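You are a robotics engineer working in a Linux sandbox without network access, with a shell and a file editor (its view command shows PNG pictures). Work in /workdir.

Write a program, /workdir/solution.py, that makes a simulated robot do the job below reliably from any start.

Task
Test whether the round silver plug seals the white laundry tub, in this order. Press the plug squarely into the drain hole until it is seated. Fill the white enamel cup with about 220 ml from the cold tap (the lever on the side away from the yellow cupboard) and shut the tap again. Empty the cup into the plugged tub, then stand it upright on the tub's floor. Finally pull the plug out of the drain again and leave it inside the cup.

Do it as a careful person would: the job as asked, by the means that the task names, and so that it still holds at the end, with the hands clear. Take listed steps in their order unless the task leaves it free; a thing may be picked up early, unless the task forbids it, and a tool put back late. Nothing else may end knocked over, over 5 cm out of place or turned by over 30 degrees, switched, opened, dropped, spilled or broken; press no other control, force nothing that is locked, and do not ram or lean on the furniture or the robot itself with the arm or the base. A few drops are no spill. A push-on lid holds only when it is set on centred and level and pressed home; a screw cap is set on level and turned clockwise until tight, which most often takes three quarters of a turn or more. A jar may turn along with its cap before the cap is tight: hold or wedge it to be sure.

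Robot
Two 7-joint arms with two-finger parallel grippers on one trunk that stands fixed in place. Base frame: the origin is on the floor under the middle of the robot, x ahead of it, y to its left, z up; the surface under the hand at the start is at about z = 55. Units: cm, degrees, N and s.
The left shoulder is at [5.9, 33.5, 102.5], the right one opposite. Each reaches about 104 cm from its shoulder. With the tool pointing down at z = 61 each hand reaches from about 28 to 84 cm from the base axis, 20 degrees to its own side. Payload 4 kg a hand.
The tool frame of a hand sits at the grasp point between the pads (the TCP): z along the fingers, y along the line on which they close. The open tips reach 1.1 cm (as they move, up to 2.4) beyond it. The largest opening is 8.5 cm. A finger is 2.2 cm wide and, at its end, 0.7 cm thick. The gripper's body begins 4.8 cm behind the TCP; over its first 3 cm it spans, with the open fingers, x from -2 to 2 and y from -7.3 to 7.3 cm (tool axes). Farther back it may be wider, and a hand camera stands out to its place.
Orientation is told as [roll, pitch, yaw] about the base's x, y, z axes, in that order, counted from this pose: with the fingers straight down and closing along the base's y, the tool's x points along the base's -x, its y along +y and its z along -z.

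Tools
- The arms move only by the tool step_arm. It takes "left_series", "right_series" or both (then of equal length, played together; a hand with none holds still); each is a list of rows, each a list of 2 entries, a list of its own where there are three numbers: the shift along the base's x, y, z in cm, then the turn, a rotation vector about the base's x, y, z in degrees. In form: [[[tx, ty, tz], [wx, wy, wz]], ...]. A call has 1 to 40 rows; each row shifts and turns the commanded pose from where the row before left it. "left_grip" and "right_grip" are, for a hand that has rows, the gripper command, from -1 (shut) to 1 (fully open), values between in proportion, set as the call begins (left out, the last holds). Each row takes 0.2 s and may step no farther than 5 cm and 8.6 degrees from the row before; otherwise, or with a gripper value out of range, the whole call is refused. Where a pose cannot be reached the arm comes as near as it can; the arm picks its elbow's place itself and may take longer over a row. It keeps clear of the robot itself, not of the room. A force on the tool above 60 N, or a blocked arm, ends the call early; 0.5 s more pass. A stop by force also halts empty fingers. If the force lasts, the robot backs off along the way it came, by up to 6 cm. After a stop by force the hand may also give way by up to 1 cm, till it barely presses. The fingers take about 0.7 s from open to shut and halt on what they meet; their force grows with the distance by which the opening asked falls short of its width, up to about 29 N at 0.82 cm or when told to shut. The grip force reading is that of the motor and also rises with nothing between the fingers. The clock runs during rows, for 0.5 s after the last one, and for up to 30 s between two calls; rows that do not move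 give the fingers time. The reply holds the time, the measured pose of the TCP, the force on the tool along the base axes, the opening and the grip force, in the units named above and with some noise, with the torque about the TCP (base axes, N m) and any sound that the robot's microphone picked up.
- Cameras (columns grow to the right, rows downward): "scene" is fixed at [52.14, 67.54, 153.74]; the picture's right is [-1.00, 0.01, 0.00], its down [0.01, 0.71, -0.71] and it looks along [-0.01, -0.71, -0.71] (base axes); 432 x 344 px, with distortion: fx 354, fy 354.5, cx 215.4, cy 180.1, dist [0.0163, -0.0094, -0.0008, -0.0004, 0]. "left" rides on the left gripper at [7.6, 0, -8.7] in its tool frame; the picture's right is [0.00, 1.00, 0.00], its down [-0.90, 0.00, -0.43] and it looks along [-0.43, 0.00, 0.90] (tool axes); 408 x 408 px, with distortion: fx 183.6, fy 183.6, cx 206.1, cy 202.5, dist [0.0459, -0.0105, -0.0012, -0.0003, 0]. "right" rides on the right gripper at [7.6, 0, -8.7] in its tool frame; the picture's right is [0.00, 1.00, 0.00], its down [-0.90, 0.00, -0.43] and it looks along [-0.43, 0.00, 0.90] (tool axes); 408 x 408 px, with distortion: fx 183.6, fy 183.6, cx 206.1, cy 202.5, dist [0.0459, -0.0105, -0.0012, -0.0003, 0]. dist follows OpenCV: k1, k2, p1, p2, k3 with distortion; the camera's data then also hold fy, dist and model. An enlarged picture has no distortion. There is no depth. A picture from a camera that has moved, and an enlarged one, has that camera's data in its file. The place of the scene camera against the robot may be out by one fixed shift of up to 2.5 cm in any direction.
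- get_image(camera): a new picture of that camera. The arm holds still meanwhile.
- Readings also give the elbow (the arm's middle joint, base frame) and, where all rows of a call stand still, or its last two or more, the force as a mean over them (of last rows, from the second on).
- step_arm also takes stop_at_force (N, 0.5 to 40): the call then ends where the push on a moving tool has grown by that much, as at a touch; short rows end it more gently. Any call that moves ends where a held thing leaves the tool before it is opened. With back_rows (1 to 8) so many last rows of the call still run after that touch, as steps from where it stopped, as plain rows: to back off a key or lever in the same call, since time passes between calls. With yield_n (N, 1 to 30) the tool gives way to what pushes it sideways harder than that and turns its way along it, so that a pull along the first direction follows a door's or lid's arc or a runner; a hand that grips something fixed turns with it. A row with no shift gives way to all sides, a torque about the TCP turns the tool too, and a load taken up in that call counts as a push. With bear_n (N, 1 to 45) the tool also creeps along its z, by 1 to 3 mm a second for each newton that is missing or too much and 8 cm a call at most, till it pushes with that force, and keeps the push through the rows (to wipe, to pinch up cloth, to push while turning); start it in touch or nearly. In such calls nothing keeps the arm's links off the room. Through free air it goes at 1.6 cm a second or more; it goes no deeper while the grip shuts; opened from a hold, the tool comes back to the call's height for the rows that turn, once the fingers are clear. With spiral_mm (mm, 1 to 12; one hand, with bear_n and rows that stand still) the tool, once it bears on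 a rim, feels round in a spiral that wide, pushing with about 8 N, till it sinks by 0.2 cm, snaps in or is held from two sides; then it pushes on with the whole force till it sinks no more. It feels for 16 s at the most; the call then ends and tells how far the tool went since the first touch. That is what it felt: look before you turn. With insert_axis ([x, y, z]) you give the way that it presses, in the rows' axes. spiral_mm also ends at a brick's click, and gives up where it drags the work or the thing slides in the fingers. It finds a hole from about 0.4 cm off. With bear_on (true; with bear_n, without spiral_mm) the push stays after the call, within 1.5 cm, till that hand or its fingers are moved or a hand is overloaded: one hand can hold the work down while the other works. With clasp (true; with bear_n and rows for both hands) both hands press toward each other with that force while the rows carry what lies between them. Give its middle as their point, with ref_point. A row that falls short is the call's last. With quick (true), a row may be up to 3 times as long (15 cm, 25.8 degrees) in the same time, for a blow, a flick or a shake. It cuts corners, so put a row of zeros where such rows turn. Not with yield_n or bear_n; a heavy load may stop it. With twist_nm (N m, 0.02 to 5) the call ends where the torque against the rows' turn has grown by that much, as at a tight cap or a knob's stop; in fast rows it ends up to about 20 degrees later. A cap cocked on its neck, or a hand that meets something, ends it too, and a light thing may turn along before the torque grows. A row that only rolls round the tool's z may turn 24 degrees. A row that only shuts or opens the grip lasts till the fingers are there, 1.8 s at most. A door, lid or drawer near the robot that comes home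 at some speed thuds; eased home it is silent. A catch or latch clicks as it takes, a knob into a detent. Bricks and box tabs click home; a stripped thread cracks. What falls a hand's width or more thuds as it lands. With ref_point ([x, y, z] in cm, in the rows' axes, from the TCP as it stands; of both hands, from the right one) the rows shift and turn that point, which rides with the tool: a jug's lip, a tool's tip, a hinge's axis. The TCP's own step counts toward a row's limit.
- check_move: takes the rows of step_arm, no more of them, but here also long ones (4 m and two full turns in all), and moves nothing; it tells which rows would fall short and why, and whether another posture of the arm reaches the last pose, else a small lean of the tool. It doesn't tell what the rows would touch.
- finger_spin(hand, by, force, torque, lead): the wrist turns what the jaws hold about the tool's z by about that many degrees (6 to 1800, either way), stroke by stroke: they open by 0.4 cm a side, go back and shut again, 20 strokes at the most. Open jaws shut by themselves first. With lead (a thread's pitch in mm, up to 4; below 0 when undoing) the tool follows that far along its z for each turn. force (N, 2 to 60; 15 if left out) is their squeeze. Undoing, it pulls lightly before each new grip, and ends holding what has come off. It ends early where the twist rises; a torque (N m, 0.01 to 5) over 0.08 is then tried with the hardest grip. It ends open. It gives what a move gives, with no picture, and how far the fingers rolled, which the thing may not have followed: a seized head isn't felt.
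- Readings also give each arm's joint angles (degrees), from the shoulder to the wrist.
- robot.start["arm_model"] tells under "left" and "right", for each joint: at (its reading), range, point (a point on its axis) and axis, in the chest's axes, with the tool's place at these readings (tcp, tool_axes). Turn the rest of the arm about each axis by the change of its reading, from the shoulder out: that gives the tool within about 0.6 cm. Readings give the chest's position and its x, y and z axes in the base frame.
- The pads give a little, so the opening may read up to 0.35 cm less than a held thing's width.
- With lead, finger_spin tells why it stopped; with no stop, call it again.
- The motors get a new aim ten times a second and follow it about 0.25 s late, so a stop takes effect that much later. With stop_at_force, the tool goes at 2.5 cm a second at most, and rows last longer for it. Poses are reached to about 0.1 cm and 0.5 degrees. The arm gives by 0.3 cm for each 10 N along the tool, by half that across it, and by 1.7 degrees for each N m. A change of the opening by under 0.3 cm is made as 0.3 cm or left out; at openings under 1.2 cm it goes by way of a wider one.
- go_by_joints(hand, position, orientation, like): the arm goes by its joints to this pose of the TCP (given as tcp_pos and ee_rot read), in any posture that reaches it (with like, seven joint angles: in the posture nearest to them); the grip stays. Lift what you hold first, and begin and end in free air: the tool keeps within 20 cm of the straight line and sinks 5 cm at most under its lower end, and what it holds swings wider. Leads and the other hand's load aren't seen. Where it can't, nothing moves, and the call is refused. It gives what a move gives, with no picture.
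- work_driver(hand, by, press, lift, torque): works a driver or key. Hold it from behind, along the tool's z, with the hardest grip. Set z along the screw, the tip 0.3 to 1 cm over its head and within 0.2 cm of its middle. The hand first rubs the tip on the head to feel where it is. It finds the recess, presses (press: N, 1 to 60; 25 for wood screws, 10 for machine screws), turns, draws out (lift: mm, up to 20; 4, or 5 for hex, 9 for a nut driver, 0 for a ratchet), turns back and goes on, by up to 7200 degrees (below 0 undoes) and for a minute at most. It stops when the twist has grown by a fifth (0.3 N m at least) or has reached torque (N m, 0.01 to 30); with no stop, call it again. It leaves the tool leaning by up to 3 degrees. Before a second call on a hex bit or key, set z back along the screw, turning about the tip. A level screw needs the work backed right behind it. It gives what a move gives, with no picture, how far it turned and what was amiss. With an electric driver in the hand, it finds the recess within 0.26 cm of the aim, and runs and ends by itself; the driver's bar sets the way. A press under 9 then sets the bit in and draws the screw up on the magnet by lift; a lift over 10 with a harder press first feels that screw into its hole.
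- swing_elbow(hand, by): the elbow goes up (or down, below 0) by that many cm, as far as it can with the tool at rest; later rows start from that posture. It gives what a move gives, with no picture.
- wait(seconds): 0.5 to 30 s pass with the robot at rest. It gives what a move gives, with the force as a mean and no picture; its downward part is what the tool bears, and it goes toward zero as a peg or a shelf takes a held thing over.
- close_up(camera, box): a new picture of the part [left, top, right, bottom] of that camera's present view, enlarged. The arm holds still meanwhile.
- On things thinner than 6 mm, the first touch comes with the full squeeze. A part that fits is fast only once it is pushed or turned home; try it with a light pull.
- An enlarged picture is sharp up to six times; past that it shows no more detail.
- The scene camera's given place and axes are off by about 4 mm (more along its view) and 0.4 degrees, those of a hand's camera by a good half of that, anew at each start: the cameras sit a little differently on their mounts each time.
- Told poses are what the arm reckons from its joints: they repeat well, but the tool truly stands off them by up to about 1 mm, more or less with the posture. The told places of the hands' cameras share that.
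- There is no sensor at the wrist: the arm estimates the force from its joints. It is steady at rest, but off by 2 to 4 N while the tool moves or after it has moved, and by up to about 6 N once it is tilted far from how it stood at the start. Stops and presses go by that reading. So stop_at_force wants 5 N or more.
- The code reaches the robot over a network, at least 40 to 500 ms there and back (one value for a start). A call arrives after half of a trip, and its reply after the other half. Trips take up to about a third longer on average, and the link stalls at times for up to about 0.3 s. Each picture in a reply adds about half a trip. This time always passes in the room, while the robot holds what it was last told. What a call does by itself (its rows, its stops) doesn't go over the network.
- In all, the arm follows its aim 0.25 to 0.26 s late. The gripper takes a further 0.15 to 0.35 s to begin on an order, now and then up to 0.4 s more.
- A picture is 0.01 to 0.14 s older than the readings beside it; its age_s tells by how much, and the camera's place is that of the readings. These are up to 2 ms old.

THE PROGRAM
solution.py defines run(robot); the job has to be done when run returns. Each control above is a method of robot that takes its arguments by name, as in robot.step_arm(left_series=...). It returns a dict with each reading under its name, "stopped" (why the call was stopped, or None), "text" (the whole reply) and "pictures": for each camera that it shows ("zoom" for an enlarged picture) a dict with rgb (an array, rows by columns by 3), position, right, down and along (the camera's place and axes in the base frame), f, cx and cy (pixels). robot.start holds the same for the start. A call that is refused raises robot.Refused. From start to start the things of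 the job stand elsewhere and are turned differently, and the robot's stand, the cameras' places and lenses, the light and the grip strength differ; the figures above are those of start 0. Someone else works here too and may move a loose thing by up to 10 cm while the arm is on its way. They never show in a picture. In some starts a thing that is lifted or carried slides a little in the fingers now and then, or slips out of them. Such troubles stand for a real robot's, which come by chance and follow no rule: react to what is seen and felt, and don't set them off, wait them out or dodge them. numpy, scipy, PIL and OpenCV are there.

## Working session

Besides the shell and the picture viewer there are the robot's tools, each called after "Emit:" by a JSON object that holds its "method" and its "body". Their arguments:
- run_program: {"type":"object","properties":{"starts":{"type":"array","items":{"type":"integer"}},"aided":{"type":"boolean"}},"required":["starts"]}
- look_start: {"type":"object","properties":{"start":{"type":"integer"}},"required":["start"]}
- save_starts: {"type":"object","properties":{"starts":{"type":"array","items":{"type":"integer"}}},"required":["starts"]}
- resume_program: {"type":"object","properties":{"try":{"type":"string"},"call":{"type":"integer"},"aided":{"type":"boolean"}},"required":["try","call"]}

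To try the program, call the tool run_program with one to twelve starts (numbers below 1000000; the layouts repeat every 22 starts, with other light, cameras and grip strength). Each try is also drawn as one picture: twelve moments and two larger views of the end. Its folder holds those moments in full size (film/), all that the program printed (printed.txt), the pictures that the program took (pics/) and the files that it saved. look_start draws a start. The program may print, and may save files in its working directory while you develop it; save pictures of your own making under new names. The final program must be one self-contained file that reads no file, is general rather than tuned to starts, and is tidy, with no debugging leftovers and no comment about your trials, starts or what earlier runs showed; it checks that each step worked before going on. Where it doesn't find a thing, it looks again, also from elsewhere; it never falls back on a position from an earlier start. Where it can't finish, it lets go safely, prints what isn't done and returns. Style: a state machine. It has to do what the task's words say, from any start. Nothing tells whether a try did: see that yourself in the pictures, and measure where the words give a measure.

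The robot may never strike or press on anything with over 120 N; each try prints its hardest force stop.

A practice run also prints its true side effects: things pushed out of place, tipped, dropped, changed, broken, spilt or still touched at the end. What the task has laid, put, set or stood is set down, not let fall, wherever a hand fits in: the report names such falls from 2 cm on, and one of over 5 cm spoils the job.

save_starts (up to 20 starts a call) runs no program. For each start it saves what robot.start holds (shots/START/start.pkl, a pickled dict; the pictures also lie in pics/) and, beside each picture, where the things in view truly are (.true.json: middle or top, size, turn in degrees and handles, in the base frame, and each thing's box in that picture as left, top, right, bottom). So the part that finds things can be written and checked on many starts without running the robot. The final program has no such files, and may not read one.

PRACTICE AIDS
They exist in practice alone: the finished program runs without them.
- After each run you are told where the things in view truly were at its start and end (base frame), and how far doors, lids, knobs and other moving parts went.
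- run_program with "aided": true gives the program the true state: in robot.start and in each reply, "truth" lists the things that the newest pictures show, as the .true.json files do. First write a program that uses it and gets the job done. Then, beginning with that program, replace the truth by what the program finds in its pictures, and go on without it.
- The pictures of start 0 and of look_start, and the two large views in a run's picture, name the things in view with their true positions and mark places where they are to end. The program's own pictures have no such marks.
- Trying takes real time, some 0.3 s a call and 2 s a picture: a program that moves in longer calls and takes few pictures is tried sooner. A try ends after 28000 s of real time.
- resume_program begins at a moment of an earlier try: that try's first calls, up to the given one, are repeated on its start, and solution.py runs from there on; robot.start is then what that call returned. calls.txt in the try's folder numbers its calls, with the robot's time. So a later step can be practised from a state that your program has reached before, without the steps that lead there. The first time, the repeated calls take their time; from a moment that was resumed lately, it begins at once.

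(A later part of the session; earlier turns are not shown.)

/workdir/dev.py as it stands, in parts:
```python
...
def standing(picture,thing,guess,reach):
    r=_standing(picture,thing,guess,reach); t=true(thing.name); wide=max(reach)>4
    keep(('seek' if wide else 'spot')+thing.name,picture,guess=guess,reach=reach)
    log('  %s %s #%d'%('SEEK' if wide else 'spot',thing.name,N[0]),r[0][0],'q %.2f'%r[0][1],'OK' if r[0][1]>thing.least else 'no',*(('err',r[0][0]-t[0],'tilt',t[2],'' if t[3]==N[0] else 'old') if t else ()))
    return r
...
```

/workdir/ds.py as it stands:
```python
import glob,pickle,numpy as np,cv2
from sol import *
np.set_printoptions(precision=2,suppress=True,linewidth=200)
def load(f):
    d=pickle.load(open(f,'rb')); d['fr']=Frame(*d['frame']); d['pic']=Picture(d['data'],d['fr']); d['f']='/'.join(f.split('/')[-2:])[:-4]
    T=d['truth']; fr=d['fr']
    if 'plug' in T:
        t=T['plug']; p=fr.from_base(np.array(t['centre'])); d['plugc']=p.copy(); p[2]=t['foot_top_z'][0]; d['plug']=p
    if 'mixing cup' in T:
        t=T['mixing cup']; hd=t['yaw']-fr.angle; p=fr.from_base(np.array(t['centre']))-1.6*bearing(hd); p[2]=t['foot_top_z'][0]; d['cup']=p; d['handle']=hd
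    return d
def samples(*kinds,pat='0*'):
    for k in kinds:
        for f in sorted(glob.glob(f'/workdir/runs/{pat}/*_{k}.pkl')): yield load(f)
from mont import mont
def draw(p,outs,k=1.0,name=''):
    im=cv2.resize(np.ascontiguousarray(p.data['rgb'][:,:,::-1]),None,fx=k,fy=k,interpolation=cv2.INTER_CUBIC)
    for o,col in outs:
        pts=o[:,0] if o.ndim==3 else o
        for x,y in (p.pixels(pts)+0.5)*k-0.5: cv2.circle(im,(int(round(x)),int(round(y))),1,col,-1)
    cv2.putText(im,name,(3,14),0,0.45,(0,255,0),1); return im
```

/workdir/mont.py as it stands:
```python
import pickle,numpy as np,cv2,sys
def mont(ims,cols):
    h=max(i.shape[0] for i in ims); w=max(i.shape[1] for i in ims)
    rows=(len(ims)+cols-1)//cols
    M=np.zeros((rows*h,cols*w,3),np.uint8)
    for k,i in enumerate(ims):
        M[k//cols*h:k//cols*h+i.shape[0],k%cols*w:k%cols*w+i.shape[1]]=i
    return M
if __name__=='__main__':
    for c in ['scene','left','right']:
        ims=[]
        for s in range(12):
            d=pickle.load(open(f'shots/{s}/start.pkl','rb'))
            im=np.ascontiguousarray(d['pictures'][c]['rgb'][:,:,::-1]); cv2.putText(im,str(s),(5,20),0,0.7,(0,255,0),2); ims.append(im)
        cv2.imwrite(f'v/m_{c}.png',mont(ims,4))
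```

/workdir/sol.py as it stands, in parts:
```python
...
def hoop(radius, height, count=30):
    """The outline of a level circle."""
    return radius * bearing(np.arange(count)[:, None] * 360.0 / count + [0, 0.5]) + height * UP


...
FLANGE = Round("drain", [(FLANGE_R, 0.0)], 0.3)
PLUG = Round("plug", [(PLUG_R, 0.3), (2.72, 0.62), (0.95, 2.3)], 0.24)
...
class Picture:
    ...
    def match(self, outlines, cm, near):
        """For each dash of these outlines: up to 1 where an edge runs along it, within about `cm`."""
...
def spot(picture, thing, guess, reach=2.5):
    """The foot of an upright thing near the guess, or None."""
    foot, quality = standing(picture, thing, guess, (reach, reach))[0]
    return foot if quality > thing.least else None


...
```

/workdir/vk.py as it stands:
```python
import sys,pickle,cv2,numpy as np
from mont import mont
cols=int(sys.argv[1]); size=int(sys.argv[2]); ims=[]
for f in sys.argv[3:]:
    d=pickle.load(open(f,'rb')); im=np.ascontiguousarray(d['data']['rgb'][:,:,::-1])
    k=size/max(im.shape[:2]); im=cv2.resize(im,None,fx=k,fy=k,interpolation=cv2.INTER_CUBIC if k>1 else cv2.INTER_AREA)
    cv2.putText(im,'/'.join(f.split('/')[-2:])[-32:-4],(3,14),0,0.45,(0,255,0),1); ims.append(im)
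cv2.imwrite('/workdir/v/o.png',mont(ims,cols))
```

```bash
cd /workdir && for r in runs/00[1-9]*; do echo "== $r"; head -c 2500 $r/printed.txt; done | cut -c1-260 | head -150
```

```text
== runs/003_start0
/workdir/runs/003_start0 ['Refused', 'start']
8.60 times; it has an f, cx and cy of its own
move t 3.3 [61.95, 20.06, 104.03] [0.0, 0.2, 0.1] F [0.4, 0.0, -1.7] T [-0.21, 0.02, 0.08] w 8.51 0.1 q [-2.2, 42.9, -38.2, 51.5, 24.8, 92.3, 153.1] el [34.29, 34.71, 133.58] stopped None
clock: 3.3
left_tcp_pos: [61.95, 20.06, 104.03]
left_ee_rot: [0.0, 0.2, 0.1]
left_wrist_force: [0.4, 0.0, -1.7]
left_ft_torque: [-0.21, 0.02, 0.08]
left_width: 8.51
left_grasp_force: 0.1
left_joint angles: [-2.2, 42.9, -38.2, 51.5, 24.8, 92.3, 153.1]
left_elbow: [34.29, 34.71, 133.58]
right_tcp_pos: [41.48, -19.94, 113.77]
right_ee_rot: [0.0, -0.2, 0.0]
right_wrist_force: [0.0, 0.2, -0.4]
right_ft_torque: [0.0, -0.07, 0.06]
right_width: 8.51
right_grasp_force: 0.1
right_joint angles: [-19.9, 14.3, -53.1, 79.1, 11.5, 92.0, 148.1]
right_elbow: [14.99, -37.11, 143.39]
left joints allow a turn about the tool's z of: [30.0, -360.0]
chest position: [0.01, 0.01, 102.48]
chest axes: [[1.0, 0.0, 0.0], [0.0, 1.0, 0.0], [0.0, 0.0, 1.0]] dict_keys([])
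move t 5.4 [65.93, 16.13, 93.12] [0.3, -34.7, -15.0] F [-1.5, -0.1, 1.2] T [-0.23, -0.25, 0.2] w 8.51 0.1 q [-2.4, 32.8, -27.5, 100.3, 49.5, 20.8, 135.8] el [28.49, 34.51, 138.01] stopped None
move t 8.2 [59.91, 20.01, 105.04] [-0.2, 0.0, 0.1] F [-0.5, 0.1, -1.0] T [-0.38, -0.08, 0.01] w 8.51 0.0 q [-3.3, 39.4, -38.0, 56.2, 22.8, 90.7, 152.4] el [32.3, 35.19, 135.29] stopped None
move t 10.7 [47.96, -1.99, 99.99] [0.0, -0.1, 0.0] F [0.0, -0.8, -0.7] T [0.17, 0.08, 0.05] w 8.51 0.1 q [12.5, 38.1, -45.8, 72.0, 26.7, 80.4, 123.7] el [31.18, -28.2, 135.89] stopped None
move t 13.4 [47.93, -2.03, 69.92] [0.1, -0.1, 0.1] F [-0.5, 0.4, 0.4] T [-0.1, -0.03, 0.03] w 8.51 0.0 q [17.8, 60.2, -32.1, 90.1, 43.0, 42.5, 110.5] el [40.8, -22.5, 123.7] stopped None
move t 17.1 [47.91, -2.02, 100.01] [0.2, -0.2, 0.0] F [1.2, -0.4, -0.6] T [0.07, 0.26, -0.08] w 8.51 0.0 q [12.3, 38.0, -46.1, 72.2, 26.8, 80.2, 123.6] el [31.1, -28.3, 135.88] stopped None
move t 21.1 [62.01, -11.94, 97.03] [0.1, -50.1, 20.0] F [-0.8, -0.4, -1.1] T [0.02, -0.08, -0.24] w 8.51 0.0 q [-1.5, 26.1, -29.8, 117.3, 133.1, 17.0, 51.8] el [24.2, -34.11, 140.4] stopped None
== runs/004_start3
[{'name': 'plug', 'centre': [80.2, 12.9, 87.3], 'size': [6.8, 6.8, 2.7], 'yaw': -152.0, 'tilt': 0, 'foot_top_z': [86.0, 88.7], 'handles': [[80.2, 12.9, 88.2]]}, {'name': 'laundry tub plug hole', 'top': [56.3, -5.0, 55.0], 'size': [2.4, 2.4], 'yaw': -90.0}, {'n
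move t 2.9 [30.0, -40.07, 114.95] [0.3, 0.1, 0.2] F [-1.2, 0.5, 1.2] T [0.08, -0.06, -0.12] w 8.51 0.1 q [52.3, -18.0, 47.8, 96.5, 13.0, 95.7, 175.5] el [-1.1, -43.39, 142.61] stopped None
move t 7.2 [75.28, 13.66, 99.22] [0.2, -25.0, -10.2] F [1.0, -0.6, -0.9] T [-0.06, -0.26, -0.03] w 4.33 0.0 q [15.0, 42.2, -3.9, 59.7, 7.2, 53.6, 169.9] el [33.39, 26.17, 133.71] stopped None
move t 10.0 [79.54, 12.94, 89.86] [0.1, -25.1, -10.2] F [-1.1, 1.3, 0.3] T [-0.3, -0.24, -0.11] w 4.33 0.2 q [13.2, 52.9, -7.3, 56.1, 11.8, 46.6, 167.6] el [38.79, 25.9, 127.89] stopped None
move t 12.2 [79.5, 12.99, 89.91] [0.1, -25.1, -10.2] F [-0.7, 1.5, -0.6] T [-0.28, -0.24, -0.04] w 2.0 26.7 q [13.2, 52.9, -7.3, 56.2, 11.8, 46.6, 167.5] el [38.7, 25.92, 127.91] stopped None
clock: 12.2
left_tcp_pos: [79.5, 12.99, 89.91]
left_ee_rot: [0.1, -25.1, -10.2]
left_wrist_force: [-0.7, 1.5, -0.6]
left_mean force: [-0.8, 1.35, -0.31]
left_ft_torque: [-0.28, -0.24, -0.04]
left_width: 2.0
left_grasp_force: 26.7
left_joint angles: [13.2, 52.9, -7.3, 56.2, 11.8, 46.6, 167.5]
left_elbow: [38.7, 25.92, 127.91]
right_tcp_pos: [29.99, -40.04, 114.99]
right_ee_rot: [0.0, 0.0, 0.1]
right_wrist_force: [-0.3, -0.8, 1.3]
right_mean force: [-0.26, -0.77, 1.16]
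right_ft_torque: [0.13, 0.01, -0.17]
right_width: 8.51
right_grasp_force: 0.1
right_joint angles: [52.0, -17.9, 47.3, 96.5, 13.1, 95.7, 175.3]
right_elbow: [-1.11, -43.31, 142.7]
left joints allow a turn about the tool's z of: [20.0, -360.0]
chest position: [-0.0, -0.0, 102.48]
chest axes: [[1.0, 0.0, 0.0], [0.0, 1.0, 0.0], [0.0, 0.0, 1.0]]
move t 15.5 [79.45, 12.93, 93.88] [0.1, -25.1, -10.2] F [-0.3, 1.0, -== runs/005_start3
move t 4.0 [75.23, 13.75, 99.2] [0.2, -25.1, -10.2] F [0.2, 0.9, -0.6] T [-0.26, 0.0, -0.11] w 4.33 0.0 stopped None
{'name': 'plug', 'centre': [80.2, 12.9, 87.3], 'size': [6.8, 6.8, 2.7], 'yaw': -152.0, 'tilt': 0, 'foot_top_z': [86.0, 88.7], 'handles': [[80.2, 12.9, 88.2]]}
move t 6.7 [78.54, 13.1, 91.85] [0.2, -25.1, -10.2] F [-0.1, 0.8, 1.1] T [-0.25, 0.18, 0.08] w 4.33 0.0 stopped None
move t 8.2 [79.49, 12.95, 89.89] [0.1, -25.1, -10.2] F [-0.8, 0.9, 0.1] T [-0.35, -0.07, -0.12] w 4.33 0.0 stopped None
move t 10.4 [79.49, 12.91, 89.86] [0.2, -25.2, -10.2] F [0.0, 1.1, 0.6] T [-0.17, -0.05, -0.09] w 2.0 26.9 stopped None
move t 12.9 [79.44, 12.9, 91.38] [0.1, -25.2, -10.2] F [0.1, 0.9, -3.3] T [-0.21, -0.08, -0.07] w 2.0 26.8 stopped None
{'name': 'plug', 'centre': [80.1, 12.8, 88.8], 'size': [6.8, 6.8, 2.7], 'yaw': -152.0, 'tilt': 0, 'foot_top_z': [87.5, 90.2], 'handles': [[80.1, 12.8, 89.7]]}
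move t 15.4 [79.47, 12.89, 93.91] [0.1, -25.2, -10.2] F [-0.2, 0.8, -3.2] T [-0.44, -0.25, 0.03] w 2.0 26.8 stopped None
{'name': 'plug', 'centre': [80.1, 12.8, 91.3], 'size': [6.8, 6.8, 2.7], 'yaw': -152.0, 'tilt': 0, 'foot_top_z': [90.0, 92.7], 'handles': [[80.1, 12.8, 92.2]]}
move t 18.1 [79.48, 12.9, 89.87] [0.2, -25.2, -10.2] F [-0.4, 0.6, -0.2] T [-0.13, -0.17, -0.01] w 2.0 26.9 stopped None
move t 20.2 [79.49, 12.89, 89.87] [0.1, -25.1, -10.2] F [-0.4, 0.7, 0.3] T [-0.13, -0.16, 0.0] w 4.29 0.1 stopped None
move t 21.7 [76.82, 13.44, 95.5] [0.2, -25.1, -10.2] F [0.2, 0.4, -2.1] T [-0.02, 0.03, -0.21] w 4.29 0.0 stopped None
{'name': 'plug', 'centre': [80.2, 12.8, 87.3], 'size': [6.8, 6.8, 2.7], 'yaw': -152.0, 'tilt': 0, 'foot_top_z': [86.0, 88.7], 'handles': [[80.2, 12.8, 88.2]]}
move t 23.7 [78.53, 13.0, 91.89] [0.2, -25.1, -10.2] F [-0.6, 0.7, 0.1] T [-0.12, -0.09, -0.08] w 4.29 0.0 stopped None
move t 25.1 [79.5, 12.79, 89.85] [0.1, -25.2, -10.2] F [-0.2, -0.5, -0.8] T [0.01, 0.05, -0.06] w 4.29 0.1 stopped None
move t 27.2 [79.48, 12.81, 89.82] [0.1, -25.1, -10.2] F [-0.2, -0.7, -0.8] T [0.04, 0.01, -0.08] w 2.0 26.8 stopped None
move t 29.7 [79.5, 12.75, 91.33] [0.1, -25.1, -10.2] F [0.6, 0.4, -2.2] T [-0.29, 0.11, 0.04] w 2.0 27.5 stopped None
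{'name': 'plug', 'centre': [80.2, 12.7, 88.9], 'size': [6.8, 6.8, 2.7], 'yaw': -152.0, 'tilt': 0, 'foot_top_z': [87.5, 90.2], 'handles': [[80.2, 12.7, 89.8]]}
move t 32.0 [79.49, 12.76, 93.91] [0.1, -25.1, -10.2] F [0.5, 1.5, -2.8] T [-0.39, -0.08, -0.1] w 2.0 27.1 stopped None
{'name': 'plug', 'centre': [80.1== runs/006_start3
move t 3.3 [25.02, -50.08, 114.9] [0.4, 0.3, -30.0] F [-2.1, 0.4, 1.6] T [0.04, -0.27, -0.03] w 8.51 0.1 stopped None
move t 7.5 [75.23, 13.72, 99.15] [-0.1, -24.9, -9.9] F [0.2, -0.4, -0.8] T [-0.03, -0.14, -0.01] w 4.33 0.0 stopped None
{'name': 'plug', 'centre': [80.2, 12.9, 87.3], 'size': [6.8, 6.8, 2.7], 'yaw': -152.0, 'tilt': 0, 'foot_top_z': [86.0, 88.7], 'handles': [[80.2, 12.9, 88.2]]}
move t 10.1 [78.5, 13.09, 91.94] [-0.1, -24.9, -9.9] F [-0.6, 0.2, -0.6] T [-0.13, -0.27, -0.03] w 4.33 0.1 stopped None
move t 11.7 [79.59, 12.93, 89.66] [-0.1, -24.9, -9.9] F [0.1, 1.5, -1.0] T [-0.34, -0.02, 0.06] w 4.33 0.1 stopped None
move t 14.0 [79.58, 12.95, 89.65] [0.0, -24.9, -9.9] F [0.3, 1.5, -0.5] T [-0.25, -0.03, 0.09] w 2.0 26.8 stopped None
move t 15.6 [79.56, 12.9, 93.71] [-0.1, -24.9, -9.9] F [0.1, 0.2, -2.2] T [-0.38, -0.21, 0.03] w 2.0 27.2 stopped None
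move t 17.9 [59.96, 9.91, 96.03] [0.2, -24.8, -10.0] F [0.5, 0.2, -1.7] T [-0.13, -0.18, 0.07] w 2.0 26.7 stopped None
move t 20.1 [55.82, -4.64, 83.56] [0.4, -25.0, -40.0] F [-0.7, 1.6, -0.7] T [-0.31, -0.12, 0.14] w 2.0 27.3 stopped None
move t 22.7 [55.83, -4.67, 59.71] [0.4, -25.0, -40.0] F [0.7, 0.8, -0.6] T [-0.16, -0.04, -0.15] w 2.0 26.9 stopped None
{'name': 'plug', 'centre': [56.3, -5.0, 56.9], 'size': [6.8, 6.8, 2.7], 'yaw': 176.0, 'tilt': 1, 'foot_top_z': [55.5, 58.4], 'handles': [[56.3, -5.0, 57.8]]}
move t 24.8 [55.82, -4.63, 59.4] [0.4, -25.0, -39.9] F [0.3, -0.7, -0.8] T [0.04, -0.02, -0.06] w 2.0 27.2 stopped None
move t 25.9 [55.81, -4.65, 59.18] [0.4, -25.0, -39.9] F [0.0, -0.7, -1.2] T [-0.02, -0.08, -0.16] w 2.0 26.3 stopped None
move t 26.9 [55.81, -4.65, 59.11] [0.4, -25.0, -39.9] F [0.4, -0.4, -0.6] T [-0.06, -0.06, -0.15] w 2.0 26.8 stopped None
move t 28.0 [55.83, -4.67, 59.07] [0.3, -25.0, -39.9] F [0.2, -0.4, 2.6] T [-0.07, -0.01, -0.16] w 2.0 27.5 stopped None
move t 29.1 [55.84, -4.68, 59.06] [0.2, -25.1, -39.9] F [-1.2, 0.8, 6.5] T [-0.08, -0.01, -0.12] w 2.0 27.3 stopped None
move t 30.1 [55.85, -4.69, 59.06] [0.2, -25.2, -39.9] F [-2.4, 1.8, 9.7] T [-0.09, -0.01, -0.13] w 2.0 26.9 stopped None
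move t 31.2 [55.87, -4.71, 59.05] [0.3, -25.2, -39.9] F [-3.6, 2.7, 13.3] T [-0.07, 0.01, -0.13] w 2.0 26.6 stopped None
move t 32.2 [55.88, -4.73, 59.05] [0.3, -25.3, -39.9] F [-5.1, 3.8, 16.5] T [-0.08, -0.04, -0.12] w 2.0 26.5 stopped None
move t 33.3 [55.92, -4.76, 59.04] [0.3, -25.6, -39.9] F [-5.3, 3.9, 19.1] T [-0.06, -0.1, -0.12] w 2.0 26.3 stopped None
move t 34.3 [== runs/007_start3
move t 24.1 [55.82, -4.63, 59.1] [0.4, -24.9, -40.0] F [0.0, 0.7, 2.6] T [0.04, -0.03, -0.05] w 2.0 26.6 stopped None
move t 26.0 [55.8, -4.62, 59.01] [-0.2, -24.9, -39.7] F [0.1, -0.6, -1.2] T [-0.01, -0.01, -0.09] w 4.29 0.0 stopped None
move t 27.6 [55.78, -4.59, 63.01] [-0.2, -24.9, -39.7] F [-0.9, 0.8, -2.5] T [-0.29, -0.37, -0.18] w 4.29 0.0 stopped None
=== 8 {'name': 'plug', 'centre': [56.2, -5.0, 56.3], 'size': [6.8, 6.8, 2.7], 'yaw': 176.0, 'tilt': 0, 'foot_top_z': [55.0, 57.7], 'handles': [[56.2, -5.0, 57.2]]}
move t 30.0 [56.05, -4.91, 62.12] [-0.5, 0.0, -39.9] F [-0.6, 1.0, -0.1] T [-0.29, -0.12, 0.15] w 0.0 21.4 stopped None
move t 31.3 [56.15, -4.93, 60.24] [-0.4, 0.0, -39.9] F [-0.2, 0.4, 0.0] T [-0.07, -0.11, 0.04] w 0.0 21.7 stopped None
move t 34.1 [56.12, -4.92, 60.09] [-0.4, 0.0, -39.9] F [-3.4, 3.3, 8.7] T [-0.02, 0.06, 0.01] w 0.0 16.9 stopped None
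move t 35.6 [56.21, -5.02, 61.7] [-0.5, -0.1, -39.9] F [-0.2, 0.6, -2.4] T [-0.11, -0.08, -0.1] w 0.0 22.2 stopped None
move t 37.7 [56.21, -5.03, 61.69] [-0.5, -0.1, -39.9] F [-0.2, 0.4, -2.4] T [-0.08, -0.09, -0.09] w 4.25 0.0 stopped None
{'name': 'plug', 'centre': [56.2, -5.0, 56.3], 'size': [6.8, 6.8, 2.7], 'yaw': 176.0, 'tilt': 0, 'foot_top_z': [55.0, 57.7], 'handles': [[56.2, -5.0, 57.2]]}
move t 40.4 [56.23, -5.03, 58.08] [-0.5, -0.1, -39.9] F [-1.0, 0.5, -0.5] T [-0.3, -0.15, 0.04] w 4.25 0.1 stopped None
move t 42.5 [56.23, -5.03, 58.12] [-0.4, -0.1, -39.9] F [-0.6, 0.2, -0.8] T [-0.24, -0.15, -0.01] w 1.96 26.8 stopped None
move t 43.6 [56.19, -4.99, 58.17] [-0.5, -0.1, -39.9] F [-0.7, 0.5, -1.6] T [-0.27, -0.12, 0.06] w 1.96 26.4 stopped None
move t 44.6 [56.25, -5.03, 58.44] [-0.5, -0.1, -39.9] F [-1.3, 0.4, -2.2] T [-0.2, -0.19, 0.1] w 1.96 26.6 stopped None
move t 45.6 [56.26, -5.03, 58.5] [-0.5, -0.1, -39.9] F [-1.2, 0.4, -2.7] T [-0.2, -0.24, 0.02] w 1.96 26.5 stopped None
move t 46.7 [56.26, -5.04, 58.73] [-0.5, -0.1, -39.9] F [-0.9, 0.2, -2.9] T [-0.15, -0.18, -0.06] w 1.96 26.7 stopped None
move t 47.7 [56.23, -5.0, 58.83] [-0.5, -0.1, -39.9] F [-1.2, -0.2, -3.7] T [-0.06, -0.18, -0.07] w 1.96 27.1 stopped None
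move t 48.8 [56.24, -5.04, 58.93] [-0.5, -0.1, -39.9] F [-1.1, 0.1, -3.6] T [-0.12, -0.2, -0.04] w 1.96 27.1 stopped None
move t 50.2 [56.24, -5.03, 58.13] [-0.4, -0.1, -39.9] F [0.5, -0.1, -0.2] T [0.04, -0.03, -0.02] w 1.96 27.0 stopped None
move t 52.1 [56.21, -5.01, 58.12] [-0.4, -0.1, -39.9] F [0.1, 0.2, -0.6] T [0.01, -0.02, -0.02] w 4.25 0.1 stopped None
m== runs/008_start3
move t 24.1 [55.82, -4.63, 59.1] [0.4, -24.9, -40.0] F [0.1, 0.8, 2.5] w 2.0 26.6 
move t 26.0 [55.8, -4.62, 59.01] [-0.2, -24.9, -39.7] F [0.2, -0.5, -1.3] w 4.29 0.0 
move t 27.6 [55.71, -4.64, 62.92] [-0.2, -24.9, -39.7] F [-0.6, 0.7, -2.3] w 4.29 0.0 
=== 32 {'name': 'plug', 'centre': [56.2, -5.0, 56.3], 'size': [6.8, 6.8, 2.7], 'yaw': 176.0, 'tilt': 0, 'foot_top_z': [55.0, 57.7], 'handles': [[56.2, -5.0, 57.2]]}
move t 30.0 [56.07, -4.96, 62.14] [-0.6, 0.0, -40.0] F [-0.7, 0.4, 0.0] w 0.0 21.4 
move t 31.3 [56.1, -4.92, 60.19] [-0.5, -0.1, -40.0] F [0.0, -0.4, 0.4] w 0.0 21.7 
move t 35.1 [56.16, -4.95, 60.09] [-0.4, -0.1, -40.0] F [-10.7, 9.2, 30.6] w 0.0 16.9 
move t 37.2 [56.22, -4.96, 63.36] [-0.5, -0.2, -39.9] F [-0.6, -0.2, -2.4] w 0.0 21.8 
move t 39.3 [56.21, -4.98, 63.32] [-0.5, -0.1, -40.0] F [-0.6, -0.2, -2.3] w 4.25 0.0 
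{'name': 'plug', 'centre': [56.2, -5.0, 56.3], 'size': [6.8, 6.8, 2.7], 'yaw': 176.0, 'tilt': 0, 'foot_top_z': [55.0, 57.7], 'handles': [[56.2, -5.0, 57.2]]}
move t 42.2 [56.16, -5.07, 58.54] [-0.5, -0.1, -40.0] F [0.4, 0.8, 0.4] w 4.25 0.1 
move t 44.3 [56.17, -5.05, 58.58] [-0.5, -0.2, -40.0] F [0.4, 1.3, 0.5] w 2.0 26.6 
move t 45.4 [56.18, -5.08, 58.72] [-0.5, -0.1, -40.0] F [-0.1, 1.1, -1.4] w 2.0 27.0 
move t 46.5 [56.21, -5.08, 58.93] [-0.5, -0.2, -40.0] F [-0.9, 1.8, -2.5] w 2.0 26.6 
move t 47.5 [56.17, -5.07, 58.98] [-0.5, -0.1, -40.0] F [-0.6, 1.7, -2.6] w 2.0 27.2 
move t 48.6 [56.16, -5.1, 59.15] [-0.5, -0.1, -40.0] F [-0.2, 0.4, -2.3] w 2.0 27.1 
move t 49.6 [56.15, -5.07, 59.4] [-0.5, -0.2, -40.0] F [-0.3, 0.6, -2.1] w 2.0 26.5 
move t 50.7 [56.17, -5.05, 59.45] [-0.5, -0.1, -40.0] F [-0.2, 0.7, -2.0] w 2.0 27.2 
{'name': 'plug', 'centre': [56.2, -5.1, 57.2], 'size': [6.8, 6.8, 2.7], 'yaw': 176.0, 'tilt': 0, 'foot_top_z': [55.9, 58.6], 'handles': [[56.2, -5.1, 58.1]]}
move t 52.7 [56.16, -5.06, 58.61] [-0.5, -0.1, -40.0] F [-0.5, 0.2, 0.0] w 2.0 27.1 
move t 54.6 [56.17, -5.07, 58.64] [-0.5, -0.2, -40.0] F [-0.5, 0.2, 0.3] w 4.29 0.0 
move t 56.2 [56.22, -4.98, 62.22] [-0.5, -0.2, -39.9] F [-0.4, 0.7, -2.4] w 4.29 0.1 
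=== 45 {'name': 'plug', 'centre': [56.2, -5.2, 56.3], 'size': [6.8, 6.8, 2.7], 'yaw': 176.0, 'tilt': 0, 'foot_top_z': [55.0, 57.7], 'handles': [[56.2, -5.2, 57.2]]}
move t 58.3 [56.2, -5.22, 62.18] [0.0, 0.4, -40.0] F [0.2, 1.1, -0.9] w 0.0 20.7 
move t 59.5 [56.19, -5.27, 60.29] [0.1, 0.4, -39.9] F [0.9, 0.3, -0.3] w 0.0 20.7 
move t 63.4 [56.21, -5.28, 60.06] [0.1, 0.4, -39.9] F [-15.7, 13.8== runs/009_start3
move t 119.7 [54.03, 7.92, 89.87] [-0.3, -4.9, -47.8] F [0.1, 2.0, -1.3] w 8.51 0.0 
move t 123.1 [50.01, -34.9, 107.93] [-0.2, -44.9, 9.8] F [-1.5, -1.0, -0.3] w 4.22 0.0 
move t 126.5 [75.04, -16.21, 100.9] [-0.3, -70.1, 25.2] F [-3.8, -0.3, -0.4] w 4.22 0.0 
```

```bash
cd /workdir && tail -n +20 runs/006_start3/printed.txt | cut -c1-200; tail -n +28 runs/008_start3/printed.txt | cut -c1-200
```

```text
move t 33.3 [55.92, -4.76, 59.04] [0.3, -25.6, -39.9] F [-5.3, 3.9, 19.1] T [-0.06, -0.1, -0.12] w 2.0 26.3 stopped None
move t 34.3 [56.01, -4.79, 58.93] [0.3, -25.7, -39.9] F [-5.9, 4.6, 21.8] T [-0.07, -0.13, -0.1] w 2.0 26.3 stopped None
move t 35.4 [56.03, -4.82, 58.86] [0.3, -25.8, -39.8] F [-5.8, 4.1, 23.1] T [-0.06, -0.22, -0.09] w 2.0 27.0 stopped None
move t 36.4 [56.1, -4.87, 58.8] [0.3, -26.0, -39.8] F [-5.5, 3.4, 24.1] T [-0.05, -0.26, -0.05] w 2.0 26.9 stopped None
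move t 37.5 [56.17, -4.95, 58.63] [0.3, -26.1, -39.8] F [-5.3, 2.6, 24.9] T [-0.02, -0.24, 0.0] w 2.0 26.7 stopped None
move t 38.5 [56.2, -4.98, 58.49] [0.3, -26.1, -39.8] F [-5.2, 2.7, 25.3] T [-0.05, -0.29, 0.01] w 2.0 26.4 stopped None
{'name': 'plug', 'centre': [56.6, -5.3, 56.3], 'size': [6.8, 6.8, 2.7], 'yaw': 176.0, 'tilt': 0, 'foot_top_z': [55.0, 57.7], 'handles': [[56.6, -5.3, 57.2]]}
move t 40.7 [56.27, -5.03, 58.49] [0.3, -26.1, -39.8] F [-3.3, 1.2, 22.0] T [-0.04, -0.29, 0.01] w 2.0 27.0 stopped None
move t 41.8 [56.28, -5.04, 58.49] [0.3, -26.2, -39.8] F [-1.0, -0.5, 17.7] T [-0.1, -0.34, 0.0] w 2.0 26.6 stopped None
move t 42.8 [56.27, -5.03, 58.49] [0.3, -26.2, -39.9] F [0.3, -1.7, 14.1] T [-0.1, -0.36, 0.01] w 2.0 27.1 stopped None
move t 43.9 [56.26, -5.03, 58.49] [0.3, -26.1, -39.9] F [1.5, -2.6, 10.5] T [-0.14, -0.43, 0.01] w 2.0 26.6 stopped None
move t 45.0 [56.24, -5.01, 58.5] [0.3, -26.0, -39.9] F [1.7, -2.8, 8.1] T [-0.13, -0.43, 0.01] w 2.0 27.1 stopped None
move t 46.0 [56.15, -4.92, 58.5] [0.3, -25.8, -39.9] F [2.3, -2.8, 5.6] T [-0.06, -0.29, 0.03] w 2.0 26.7 stopped None
move t 47.0 [55.97, -4.83, 58.51] [0.3, -25.5, -39.9] F [1.6, -1.8, 2.7] T [-0.15, -0.41, -0.03] w 2.0 26.4 stopped None
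move t 48.1 [55.83, -4.72, 58.5] [0.3, -25.3, -39.9] F [0.7, -1.8, 0.7] T [-0.2, -0.46, -0.06] w 2.0 26.8 stopped None
move t 49.9 [55.91, -4.74, 58.77] [0.4, -25.0, -39.9] F [-0.9, 0.5, -2.9] T [-0.27, -0.38, -0.12] w 2.0 27.2 stopped None
move t 51.7 [55.81, -4.65, 58.79] [0.4, -25.0, -39.9] F [0.2, 0.0, -2.6] T [-0.28, -0.26, -0.17] w 2.0 26.6 stopped None
move t 52.8 [55.83, -4.65, 58.99] [0.4, -25.0, -39.9] F [0.7, 0.1, -2.9] T [-0.29, -0.1, -0.26] w 2.0 27.2 stopped None
move t 53.9 [55.81, -4.61, 59.18] [0.4, -25.0, -39.9] F [0.2, -0.1, -2.9] T [-0.27, -0.16, -0.18] w 2.0 26.5 stopped None
move t 54.9 [55.83, -4.64, 59.42] [0.4, -25.0, -39.9] F [0.0, -0.4, -3.0] T [-0.34, -0.37, -0.14] w 2.0 26.5 stopped None
move t 56.0 [55.81, -4.61, 59.58] [0.4, -25.0, -39.9] F [-0.3, 0.4, -2.6] T [-0.35, -0.31, -0.11] w 2.0 26.2 stopped None
move t 57.0 [55.82, -4.61, 59.81] [0.4, -25.0, -39.9] F [-0.3, 0.2, -2.6] T [-0.31, -0.31, -0.14] w 2.0 26.8 stopped None
move t 58.1 [55.82, -4.61, 59.99] [0.4, -25.0, -39.9] F [-0.6, 0.0, -3.0] T [-0.27, -0.4, -0.15] w 2.0 27.0 stopped None
{'name': 'plug', 'centre': [56.2, -4.9, 57.8], 'size': [6.8, 6.8, 2.7], 'yaw': 176.0, 'tilt': 0, 'foot_top_z': [56.5, 59.2], 'handles': [[56.2, -4.9, 58.7]]}
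move t 67.5 [56.18, -5.14, 62.57] [0.0, 0.4, -39.9] F [0.2, 0.0, -2.8] w 4.22 0.1 
{'name': 'plug', 'centre': [56.2, -5.2, 56.3], 'size': [6.8, 6.8, 2.7], 'yaw': 176.0, 'tilt': 0, 'foot_top_z': [55.0, 57.7], 'handles': [[56.2, -5.2, 57.2]]}
move t 70.4 [56.22, -5.25, 58.61] [0.1, 0.4, -40.0] F [-0.5, 0.8, -1.0] w 4.22 0.0 
move t 72.3 [56.17, -5.24, 58.58] [0.1, 0.4, -40.0] F [0.0, 1.4, -0.5] w 1.96 26.7 
move t 73.3 [56.16, -5.22, 58.62] [0.0, 0.4, -40.0] F [0.1, 1.6, -1.7] w 1.96 26.7 
move t 74.4 [56.14, -5.24, 58.78] [0.0, 0.4, -40.0] F [0.0, 1.4, -2.8] w 1.96 26.8 
move t 75.4 [56.13, -5.23, 59.02] [0.0, 0.4, -40.0] F [0.3, 0.9, -2.3] w 1.96 26.9 
move t 76.5 [56.15, -5.22, 59.1] [0.0, 0.4, -40.0] F [0.8, 0.7, -2.7] w 1.96 27.0 
move t 77.5 [56.17, -5.24, 59.32] [0.0, 0.4, -40.0] F [0.7, 1.4, -2.7] w 1.96 27.3 
move t 78.5 [56.15, -5.21, 59.51] [0.0, 0.4, -40.0] F [0.5, 1.5, -2.8] w 1.96 26.9 
{'name': 'plug', 'centre': [56.1, -5.2, 57.3], 'size': [6.8, 6.8, 2.7], 'yaw': 176.0, 'tilt': 0, 'foot_top_z': [55.9, 58.6], 'handles': [[56.1, -5.2, 58.2]]}
move t 80.5 [56.18, -5.25, 58.56] [0.1, 0.4, -40.0] F [0.6, 0.2, 0.4] w 1.96 27.3 
move t 82.3 [56.17, -5.24, 58.56] [0.1, 0.4, -40.0] F [0.3, 0.2, 0.7] w 4.29 0.1 
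move t 84.0 [56.19, -5.17, 62.17] [0.0, 0.4, -39.9] F [0.1, -0.7, -2.1] w 4.29 0.0 
move t 85.8 [56.21, -5.22, 72.19] [0.1, 0.2, -40.0] F [-0.2, 1.3, -1.0] w 4.29 0.0 
{'name': 'mixing cup', 'centre': [68.0, -5.5, 59.0], 'size': [11.8, 8.6, 8.0], 'yaw': -77.0, 'tilt': 0, 'foot_top_z': [55.0, 63.0], 'handles': [[69.3, -11.1, 60.1]]}
move t 88.3 [69.73, -0.45, 70.95] [0.4, -20.1, -30.4] F [-0.5, -0.2, -1.4] w 3.37 0.1 
move t 91.3 [69.64, -0.5, 63.28] [0.5, -20.1, -30.4] F [-1.2, 0.9, 0.1] w 3.37 0.0 
move t 93.6 [69.69, -0.56, 63.38] [0.0, -20.3, -30.1] F [-0.6, -0.4, 1.6] w 0.85 26.5 
{'name': 'mixing cup', 'centre': [68.6, -5.6, 59.0], 'size': [11.8, 8.6, 8.0], 'yaw': -71.0, 'tilt': 1, 'foot_top_z': [54.9, 63.2], 'handles': [[70.5, -11.0, 60.0]]}
[-0.6, -0.18, 1.77]
move t 98.5 [69.61, -0.46, 65.24] [0.3, -20.1, -30.3] F [-0.6, 1.1, -3.7] w 0.7 27.0 
{'name': 'mixing cup', 'centre': [68.9, -5.2, 60.4], 'size': [11.8, 8.6, 8.0], 'yaw': -74.0, 'tilt': 9, 'foot_top_z': [55.4, 65.3], 'handles': [[70.3, -10.7, 61.1]]}
[-0.6, 1.1, -3.69]
move t 103.5 [66.72, -1.44, 65.33] [0.3, -20.2, -30.3] F [1.3, -0.5, -2.4] w 0.7 26.8 
move t 105.2 [67.01, -1.47, 64.05] [-0.3, -20.3, -30.1] F [-1.7, 2.7, 6.5] w 0.7 26.9 
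move t 108.3 [67.04, -1.55, 64.12] [-0.7, -20.3, -30.1] F [-0.5, 1.7, -1.9] w 3.44 0.0 
move t 110.3 [66.67, -1.49, 73.03] [0.2, -20.3, -30.3] F [0.2, 1.0, -1.1] w 3.44 0.1 
{'name': 'mixing cup', 'centre': [66.4, -6.2, 59.0], 'size': [11.8, 8.6, 8.0], 'yaw': -70.0, 'tilt': 0, 'foot_top_z': [55.0, 63.0], 'handles': [[68.3, -11.6, 60.1]]}
move t 113.7 [49.93, 14.03, 84.98] [0.0, -0.3, -50.4] F [0.6, 0.5, -0.6] w 3.44 0.0 
move t 115.5 [50.02, 14.08, 99.99] [0.0, -0.4, -50.3] F [0.7, 1.0, -2.1] w 3.44 0.0 
```

View /workdir/runs/020_start4/film.png

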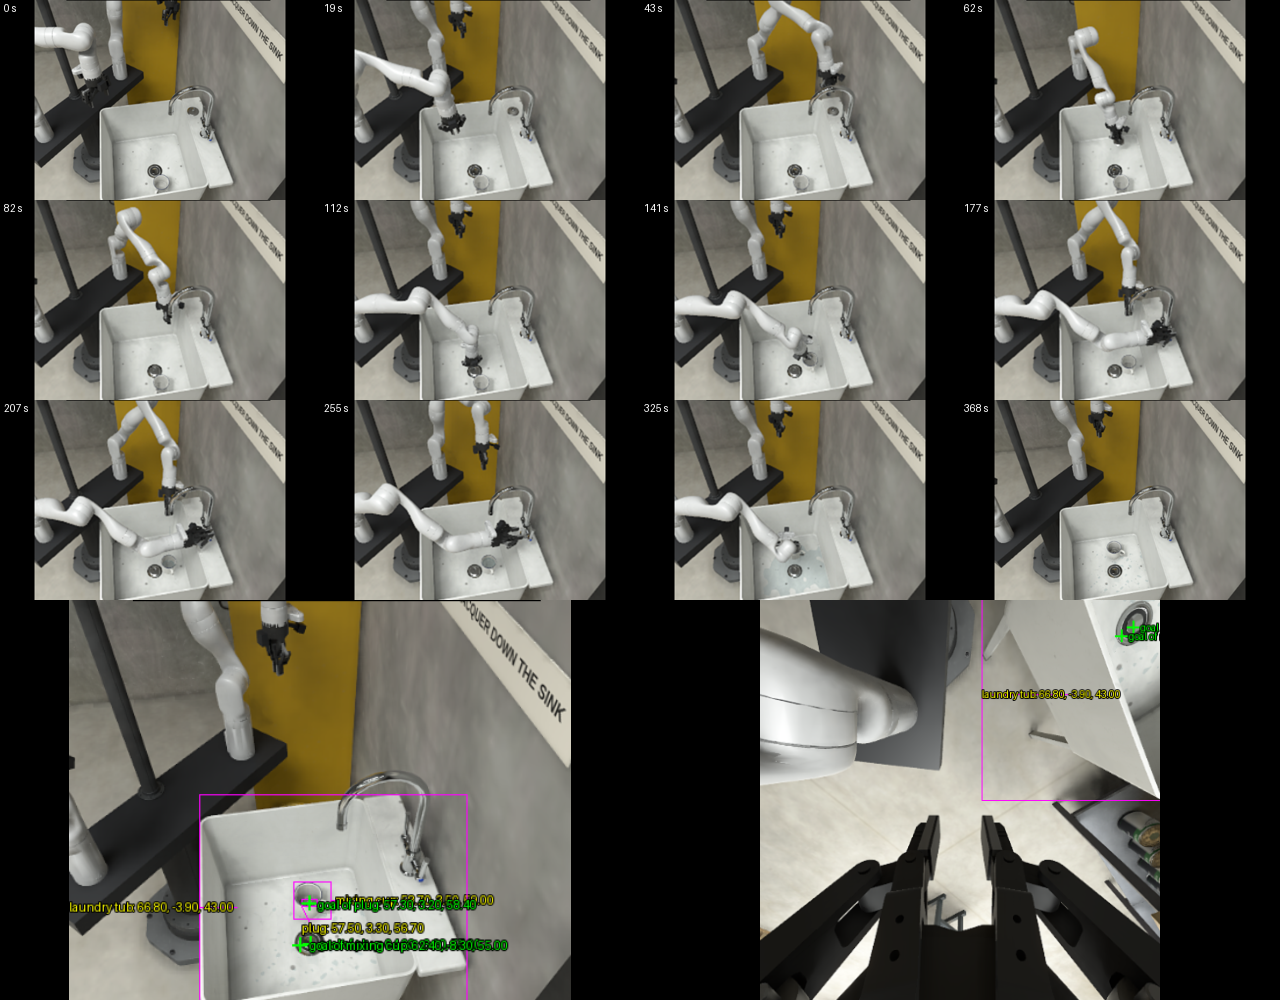

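```bash
cd /workdir && python3 vk.py 6 250 runs/020_start5/{007_spotdrain,188_spotplug,062_spotplug,045_spotplug,024_spotplug,205_spotplug,215_spotplug}.pkl runs/020_start0/{036_spotplug,*7_spotdrain}.pkl runs/020_start13/{065_spotplug,00?_spotdrain}.pkl runs/020_start16/{047_spotplug,00?_spotdrain}.pkl runs/020_start8/{067_spotplug,00?_spotdrain}.pkl runs/020_start2/{065_spotplug,00?_spotdrain}.pkl runs/020_start10/055_spotplug.pkl; ls runs/020*/*.pkl | sed 's/.*_//' | sort | uniq -c
```

```text
     20 handle.pkl
     64 heldcup.pkl
     28 heldplug.pkl
     20 seekcup.pkl
     21 seekplug.pkl
    224 spotcup.pkl
     52 spotdrain.pkl
    111 spotplug.pkl
```

View /workdir/v/o.png

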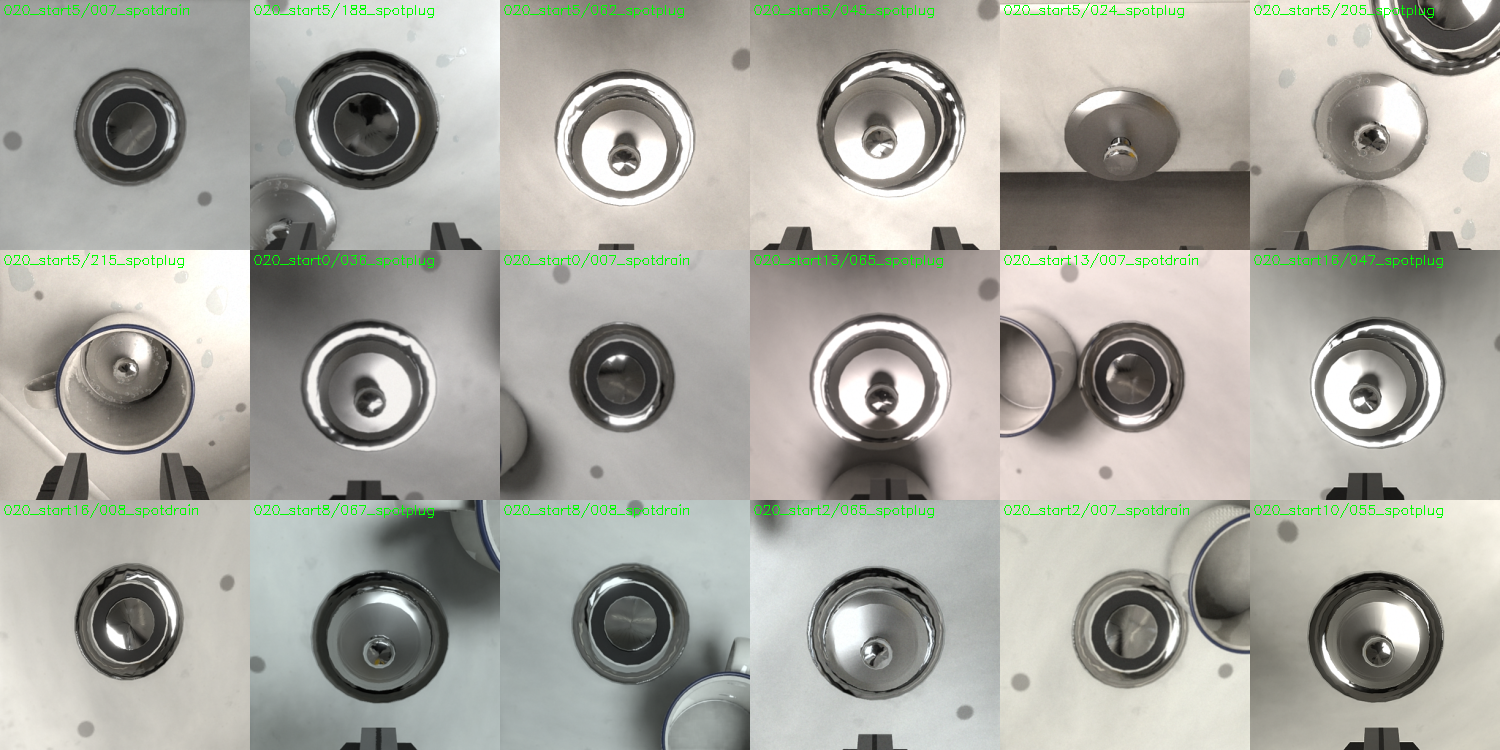

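```bash
cd /workdir && cat > e3.py <<'E'
from ds import *
# radial edge profile of the open drain
rs=np.arange(1.5,5.0,0.05)
acc={h:[] for h in (0,0.15,0.3)}
for d in samples('spotdrain',pat='020*'):
    if d['n']>10: continue
    p=d['pic']; f=spot(p,FLANGE,d['guess'])
    for h in acc:
        acc[h].append([p.match(hoop(r,h,60)+f,0.04,f).mean() for r in rs])
for h in acc:
    m=np.mean(acc[h],0); print(h,[(round(r,2),round(v,2)) for r,v in zip(rs,m) if v>0.25])
E
python3 e3.py
```

```text
0 [(np.float64(1.95), np.float64(0.36)), (np.float64(2.0), np.float64(0.55)), (np.float64(2.05), np.float64(0.72)), (np.float64(2.1), np.float64(0.53)), (np.float64(3.0), np.float64(0.51)), (np.float64(3.05), np.float64(0.71)), (np.float64(3.1), np.float64(0.57)), (np.float64(3.15), np.float64(0.42)), (np.float64(3.2), np.float64(0.52)), (np.float64(3.25), np.float64(0.6)), (np.float64(3.3), np.float64(0.44)), (np.float64(3.85), np.float64(0.27)), (np.float64(3.9), np.float64(0.32)), (np.float64(3.95), np.float64(0.33)), (np.float64(4.0), np.float64(0.32)), (np.float64(4.05), np.float64(0.31)), (np.float64(4.1), np.float64(0.28)), (np.float64(4.15), np.float64(0.26)), (np.float64(4.4), np.float64(0.27)), (np.float64(4.45), np.float64(0.53)), (np.float64(4.5), np.float64(0.71)), (np.float64(4.55), np.float64(0.5))]
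0.15 [(np.float64(1.95), np.float64(0.39)), (np.float64(2.0), np.float64(0.6)), (np.float64(2.05), np.float64(0.73)), (np.float64(2.1), np.float64(0.48)), (np.float64(2.95), np.float64(0.3)), (np.float64(3.0), np.float64(0.49)), (np.float64(3.05), np.float64(0.55)), (np.float64(3.1), np.float64(0.57)), (np.float64(3.15), np.float64(0.53)), (np.float64(3.2), np.float64(0.49)), (np.float64(3.25), np.float64(0.48)), (np.float64(3.3), np.float64(0.41)), (np.float64(3.35), np.float64(0.26)), (np.float64(3.7), np.float64(0.27)), (np.float64(3.85), np.float64(0.27)), (np.float64(3.9), np.float64(0.31)), (np.float64(3.95), np.float64(0.31)), (np.float64(4.0), np.float64(0.29)), (np.float64(4.05), np.float64(0.29)), (np.float64(4.1), np.float64(0.29)), (np.float64(4.15), np.float64(0.27)), (np.float64(4.4), np.float64(0.36)), (np.float64(4.45), np.float64(0.59)), (np.float64(4.5), np.float64(0.61)), (np.float64(4.55), np.float64(0.39))]
0.3 [(np.float64(1.95), np.float64(0.45)), (np.float64(2.0), np.float64(0.63)), (np.float64(2.05), np.float64(0.61)), (np.float64(2.1), np.float64(0.43)), (np.float64(2.95), np.float64(0.35)), (np.float64(3.0), np.float64(0.4)), (np.float64(3.05), np.float64(0.47)), (np.float64(3.1), np.float64(0.58)), (np.float64(3.15), np.float64(0.57)), (np.float64(3.2), np.float64(0.45)), (np.float64(3.25), np.float64(0.39)), (np.float64(3.3), np.float64(0.37)), (np.float64(3.35), np.float64(0.29)), (np.float64(3.7), np.float64(0.28)), (np.float64(3.75), np.float64(0.28)), (np.float64(3.8), np.float64(0.26)), (np.float64(3.85), np.float64(0.27)), (np.float64(3.9), np.float64(0.28)), (np.float64(3.95), np.float64(0.29)), (np.float64(4.0), np.float64(0.28)), (np.float64(4.05), np.float64(0.28)), (np.float64(4.1), np.float64(0.29)), (np.float64(4.15), np.float64(0.28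)), (np.float64(4.35), np.float64(0.28)), (np.float64(4.4), np.float64(0.45)), (np.float64(4.45), np.float64(0.53)), (np.float64(4.5), np.float64(0.45)), (np.float64(4.55), np.float64(0.32))]
```

```bash
cd /workdir && cat > e4.py <<'E'
from ds import *
import matplotlib
E
python3 -c "import matplotlib" ; cat > e4.py <<'E'
from ds import *
rs=np.arange(0.3,3.8,0.04); hs=np.arange(-0.2,3.0,0.05)
acc=[]
for d in samples('spotplug',pat='020*'):
    p=d['pic']; f,q=standing(p,PLUG,d['guess'],(2.5,2.5))[0]
    if np.linalg.norm(f-d['plug'])>0.45 or q<0.35: continue
    v=f-p.position; sl=np.degrees(np.arctan2(np.hypot(*v[:2]),-v[2]))
    o=np.array([[hoop(r,h,40) for r in rs] for h in hs])+f
    acc.append((sl,p.match(o,0.04,f).mean(-1)))
print(len(acc),np.round([a[0] for a in acc]))
ims=[]
for lo,hi in((0,22),(22,35),(35,90)):
    m=np.mean([a[1] for a in acc if lo<=a[0]<hi],0)
    im=cv2.applyColorMap(np.uint8(np.clip(m/0.7,0,1)*255)[::-1],cv2.COLORMAP_JET); im=cv2.resize(im,None,fx=6,fy=7.5,interpolation=cv2.INTER_NEAREST)
    for r in np.arange(0.5,3.8,0.5): cv2.putText(im,'%.1f'%r,(int((r-0.3)/0.04*6)-8,12),0,0.4,(255,255,255),1)
    for h in np.arange(0,3,0.5): cv2.putText(im,'%.1f'%h,(0,int((len(hs)-0.5-(h+0.2)/0.05)*7.5)+4),0,0.4,(255,255,255),1)
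    ims.append(im)
cv2.imwrite('v/o.png',np.hstack(ims))
E
python3 e4.py
```

```text
89 [33. 38. 38. 17. 17. 17.  9. 16. 15. 18.  1. 19.  7.  7. 17. 18. 14. 15. 34.  9.  9. 18. 17. 20. 35.  6.  6. 17. 12. 12. 18. 18. 15. 15. 30. 30. 18. 18. 16. 15. 27.  2.  2. 18. 18. 16. 33.  3.  4.
 17. 17. 15. 15. 34. 18. 13. 11. 18. 18.  4. 35. 38. 36. 18. 18. 15.  1. 15. 15. 22.  1.  2.  1.  1. 18.  6.  6.  6. 18. 18. 18. 32.  2. 25. 34. 32. 17. 18. 20.]Traceback (most recent call last):
  File "<string>", line 1, in <module>
    import matplotlib
ModuleNotFoundError: No module named 'matplotlib'
```

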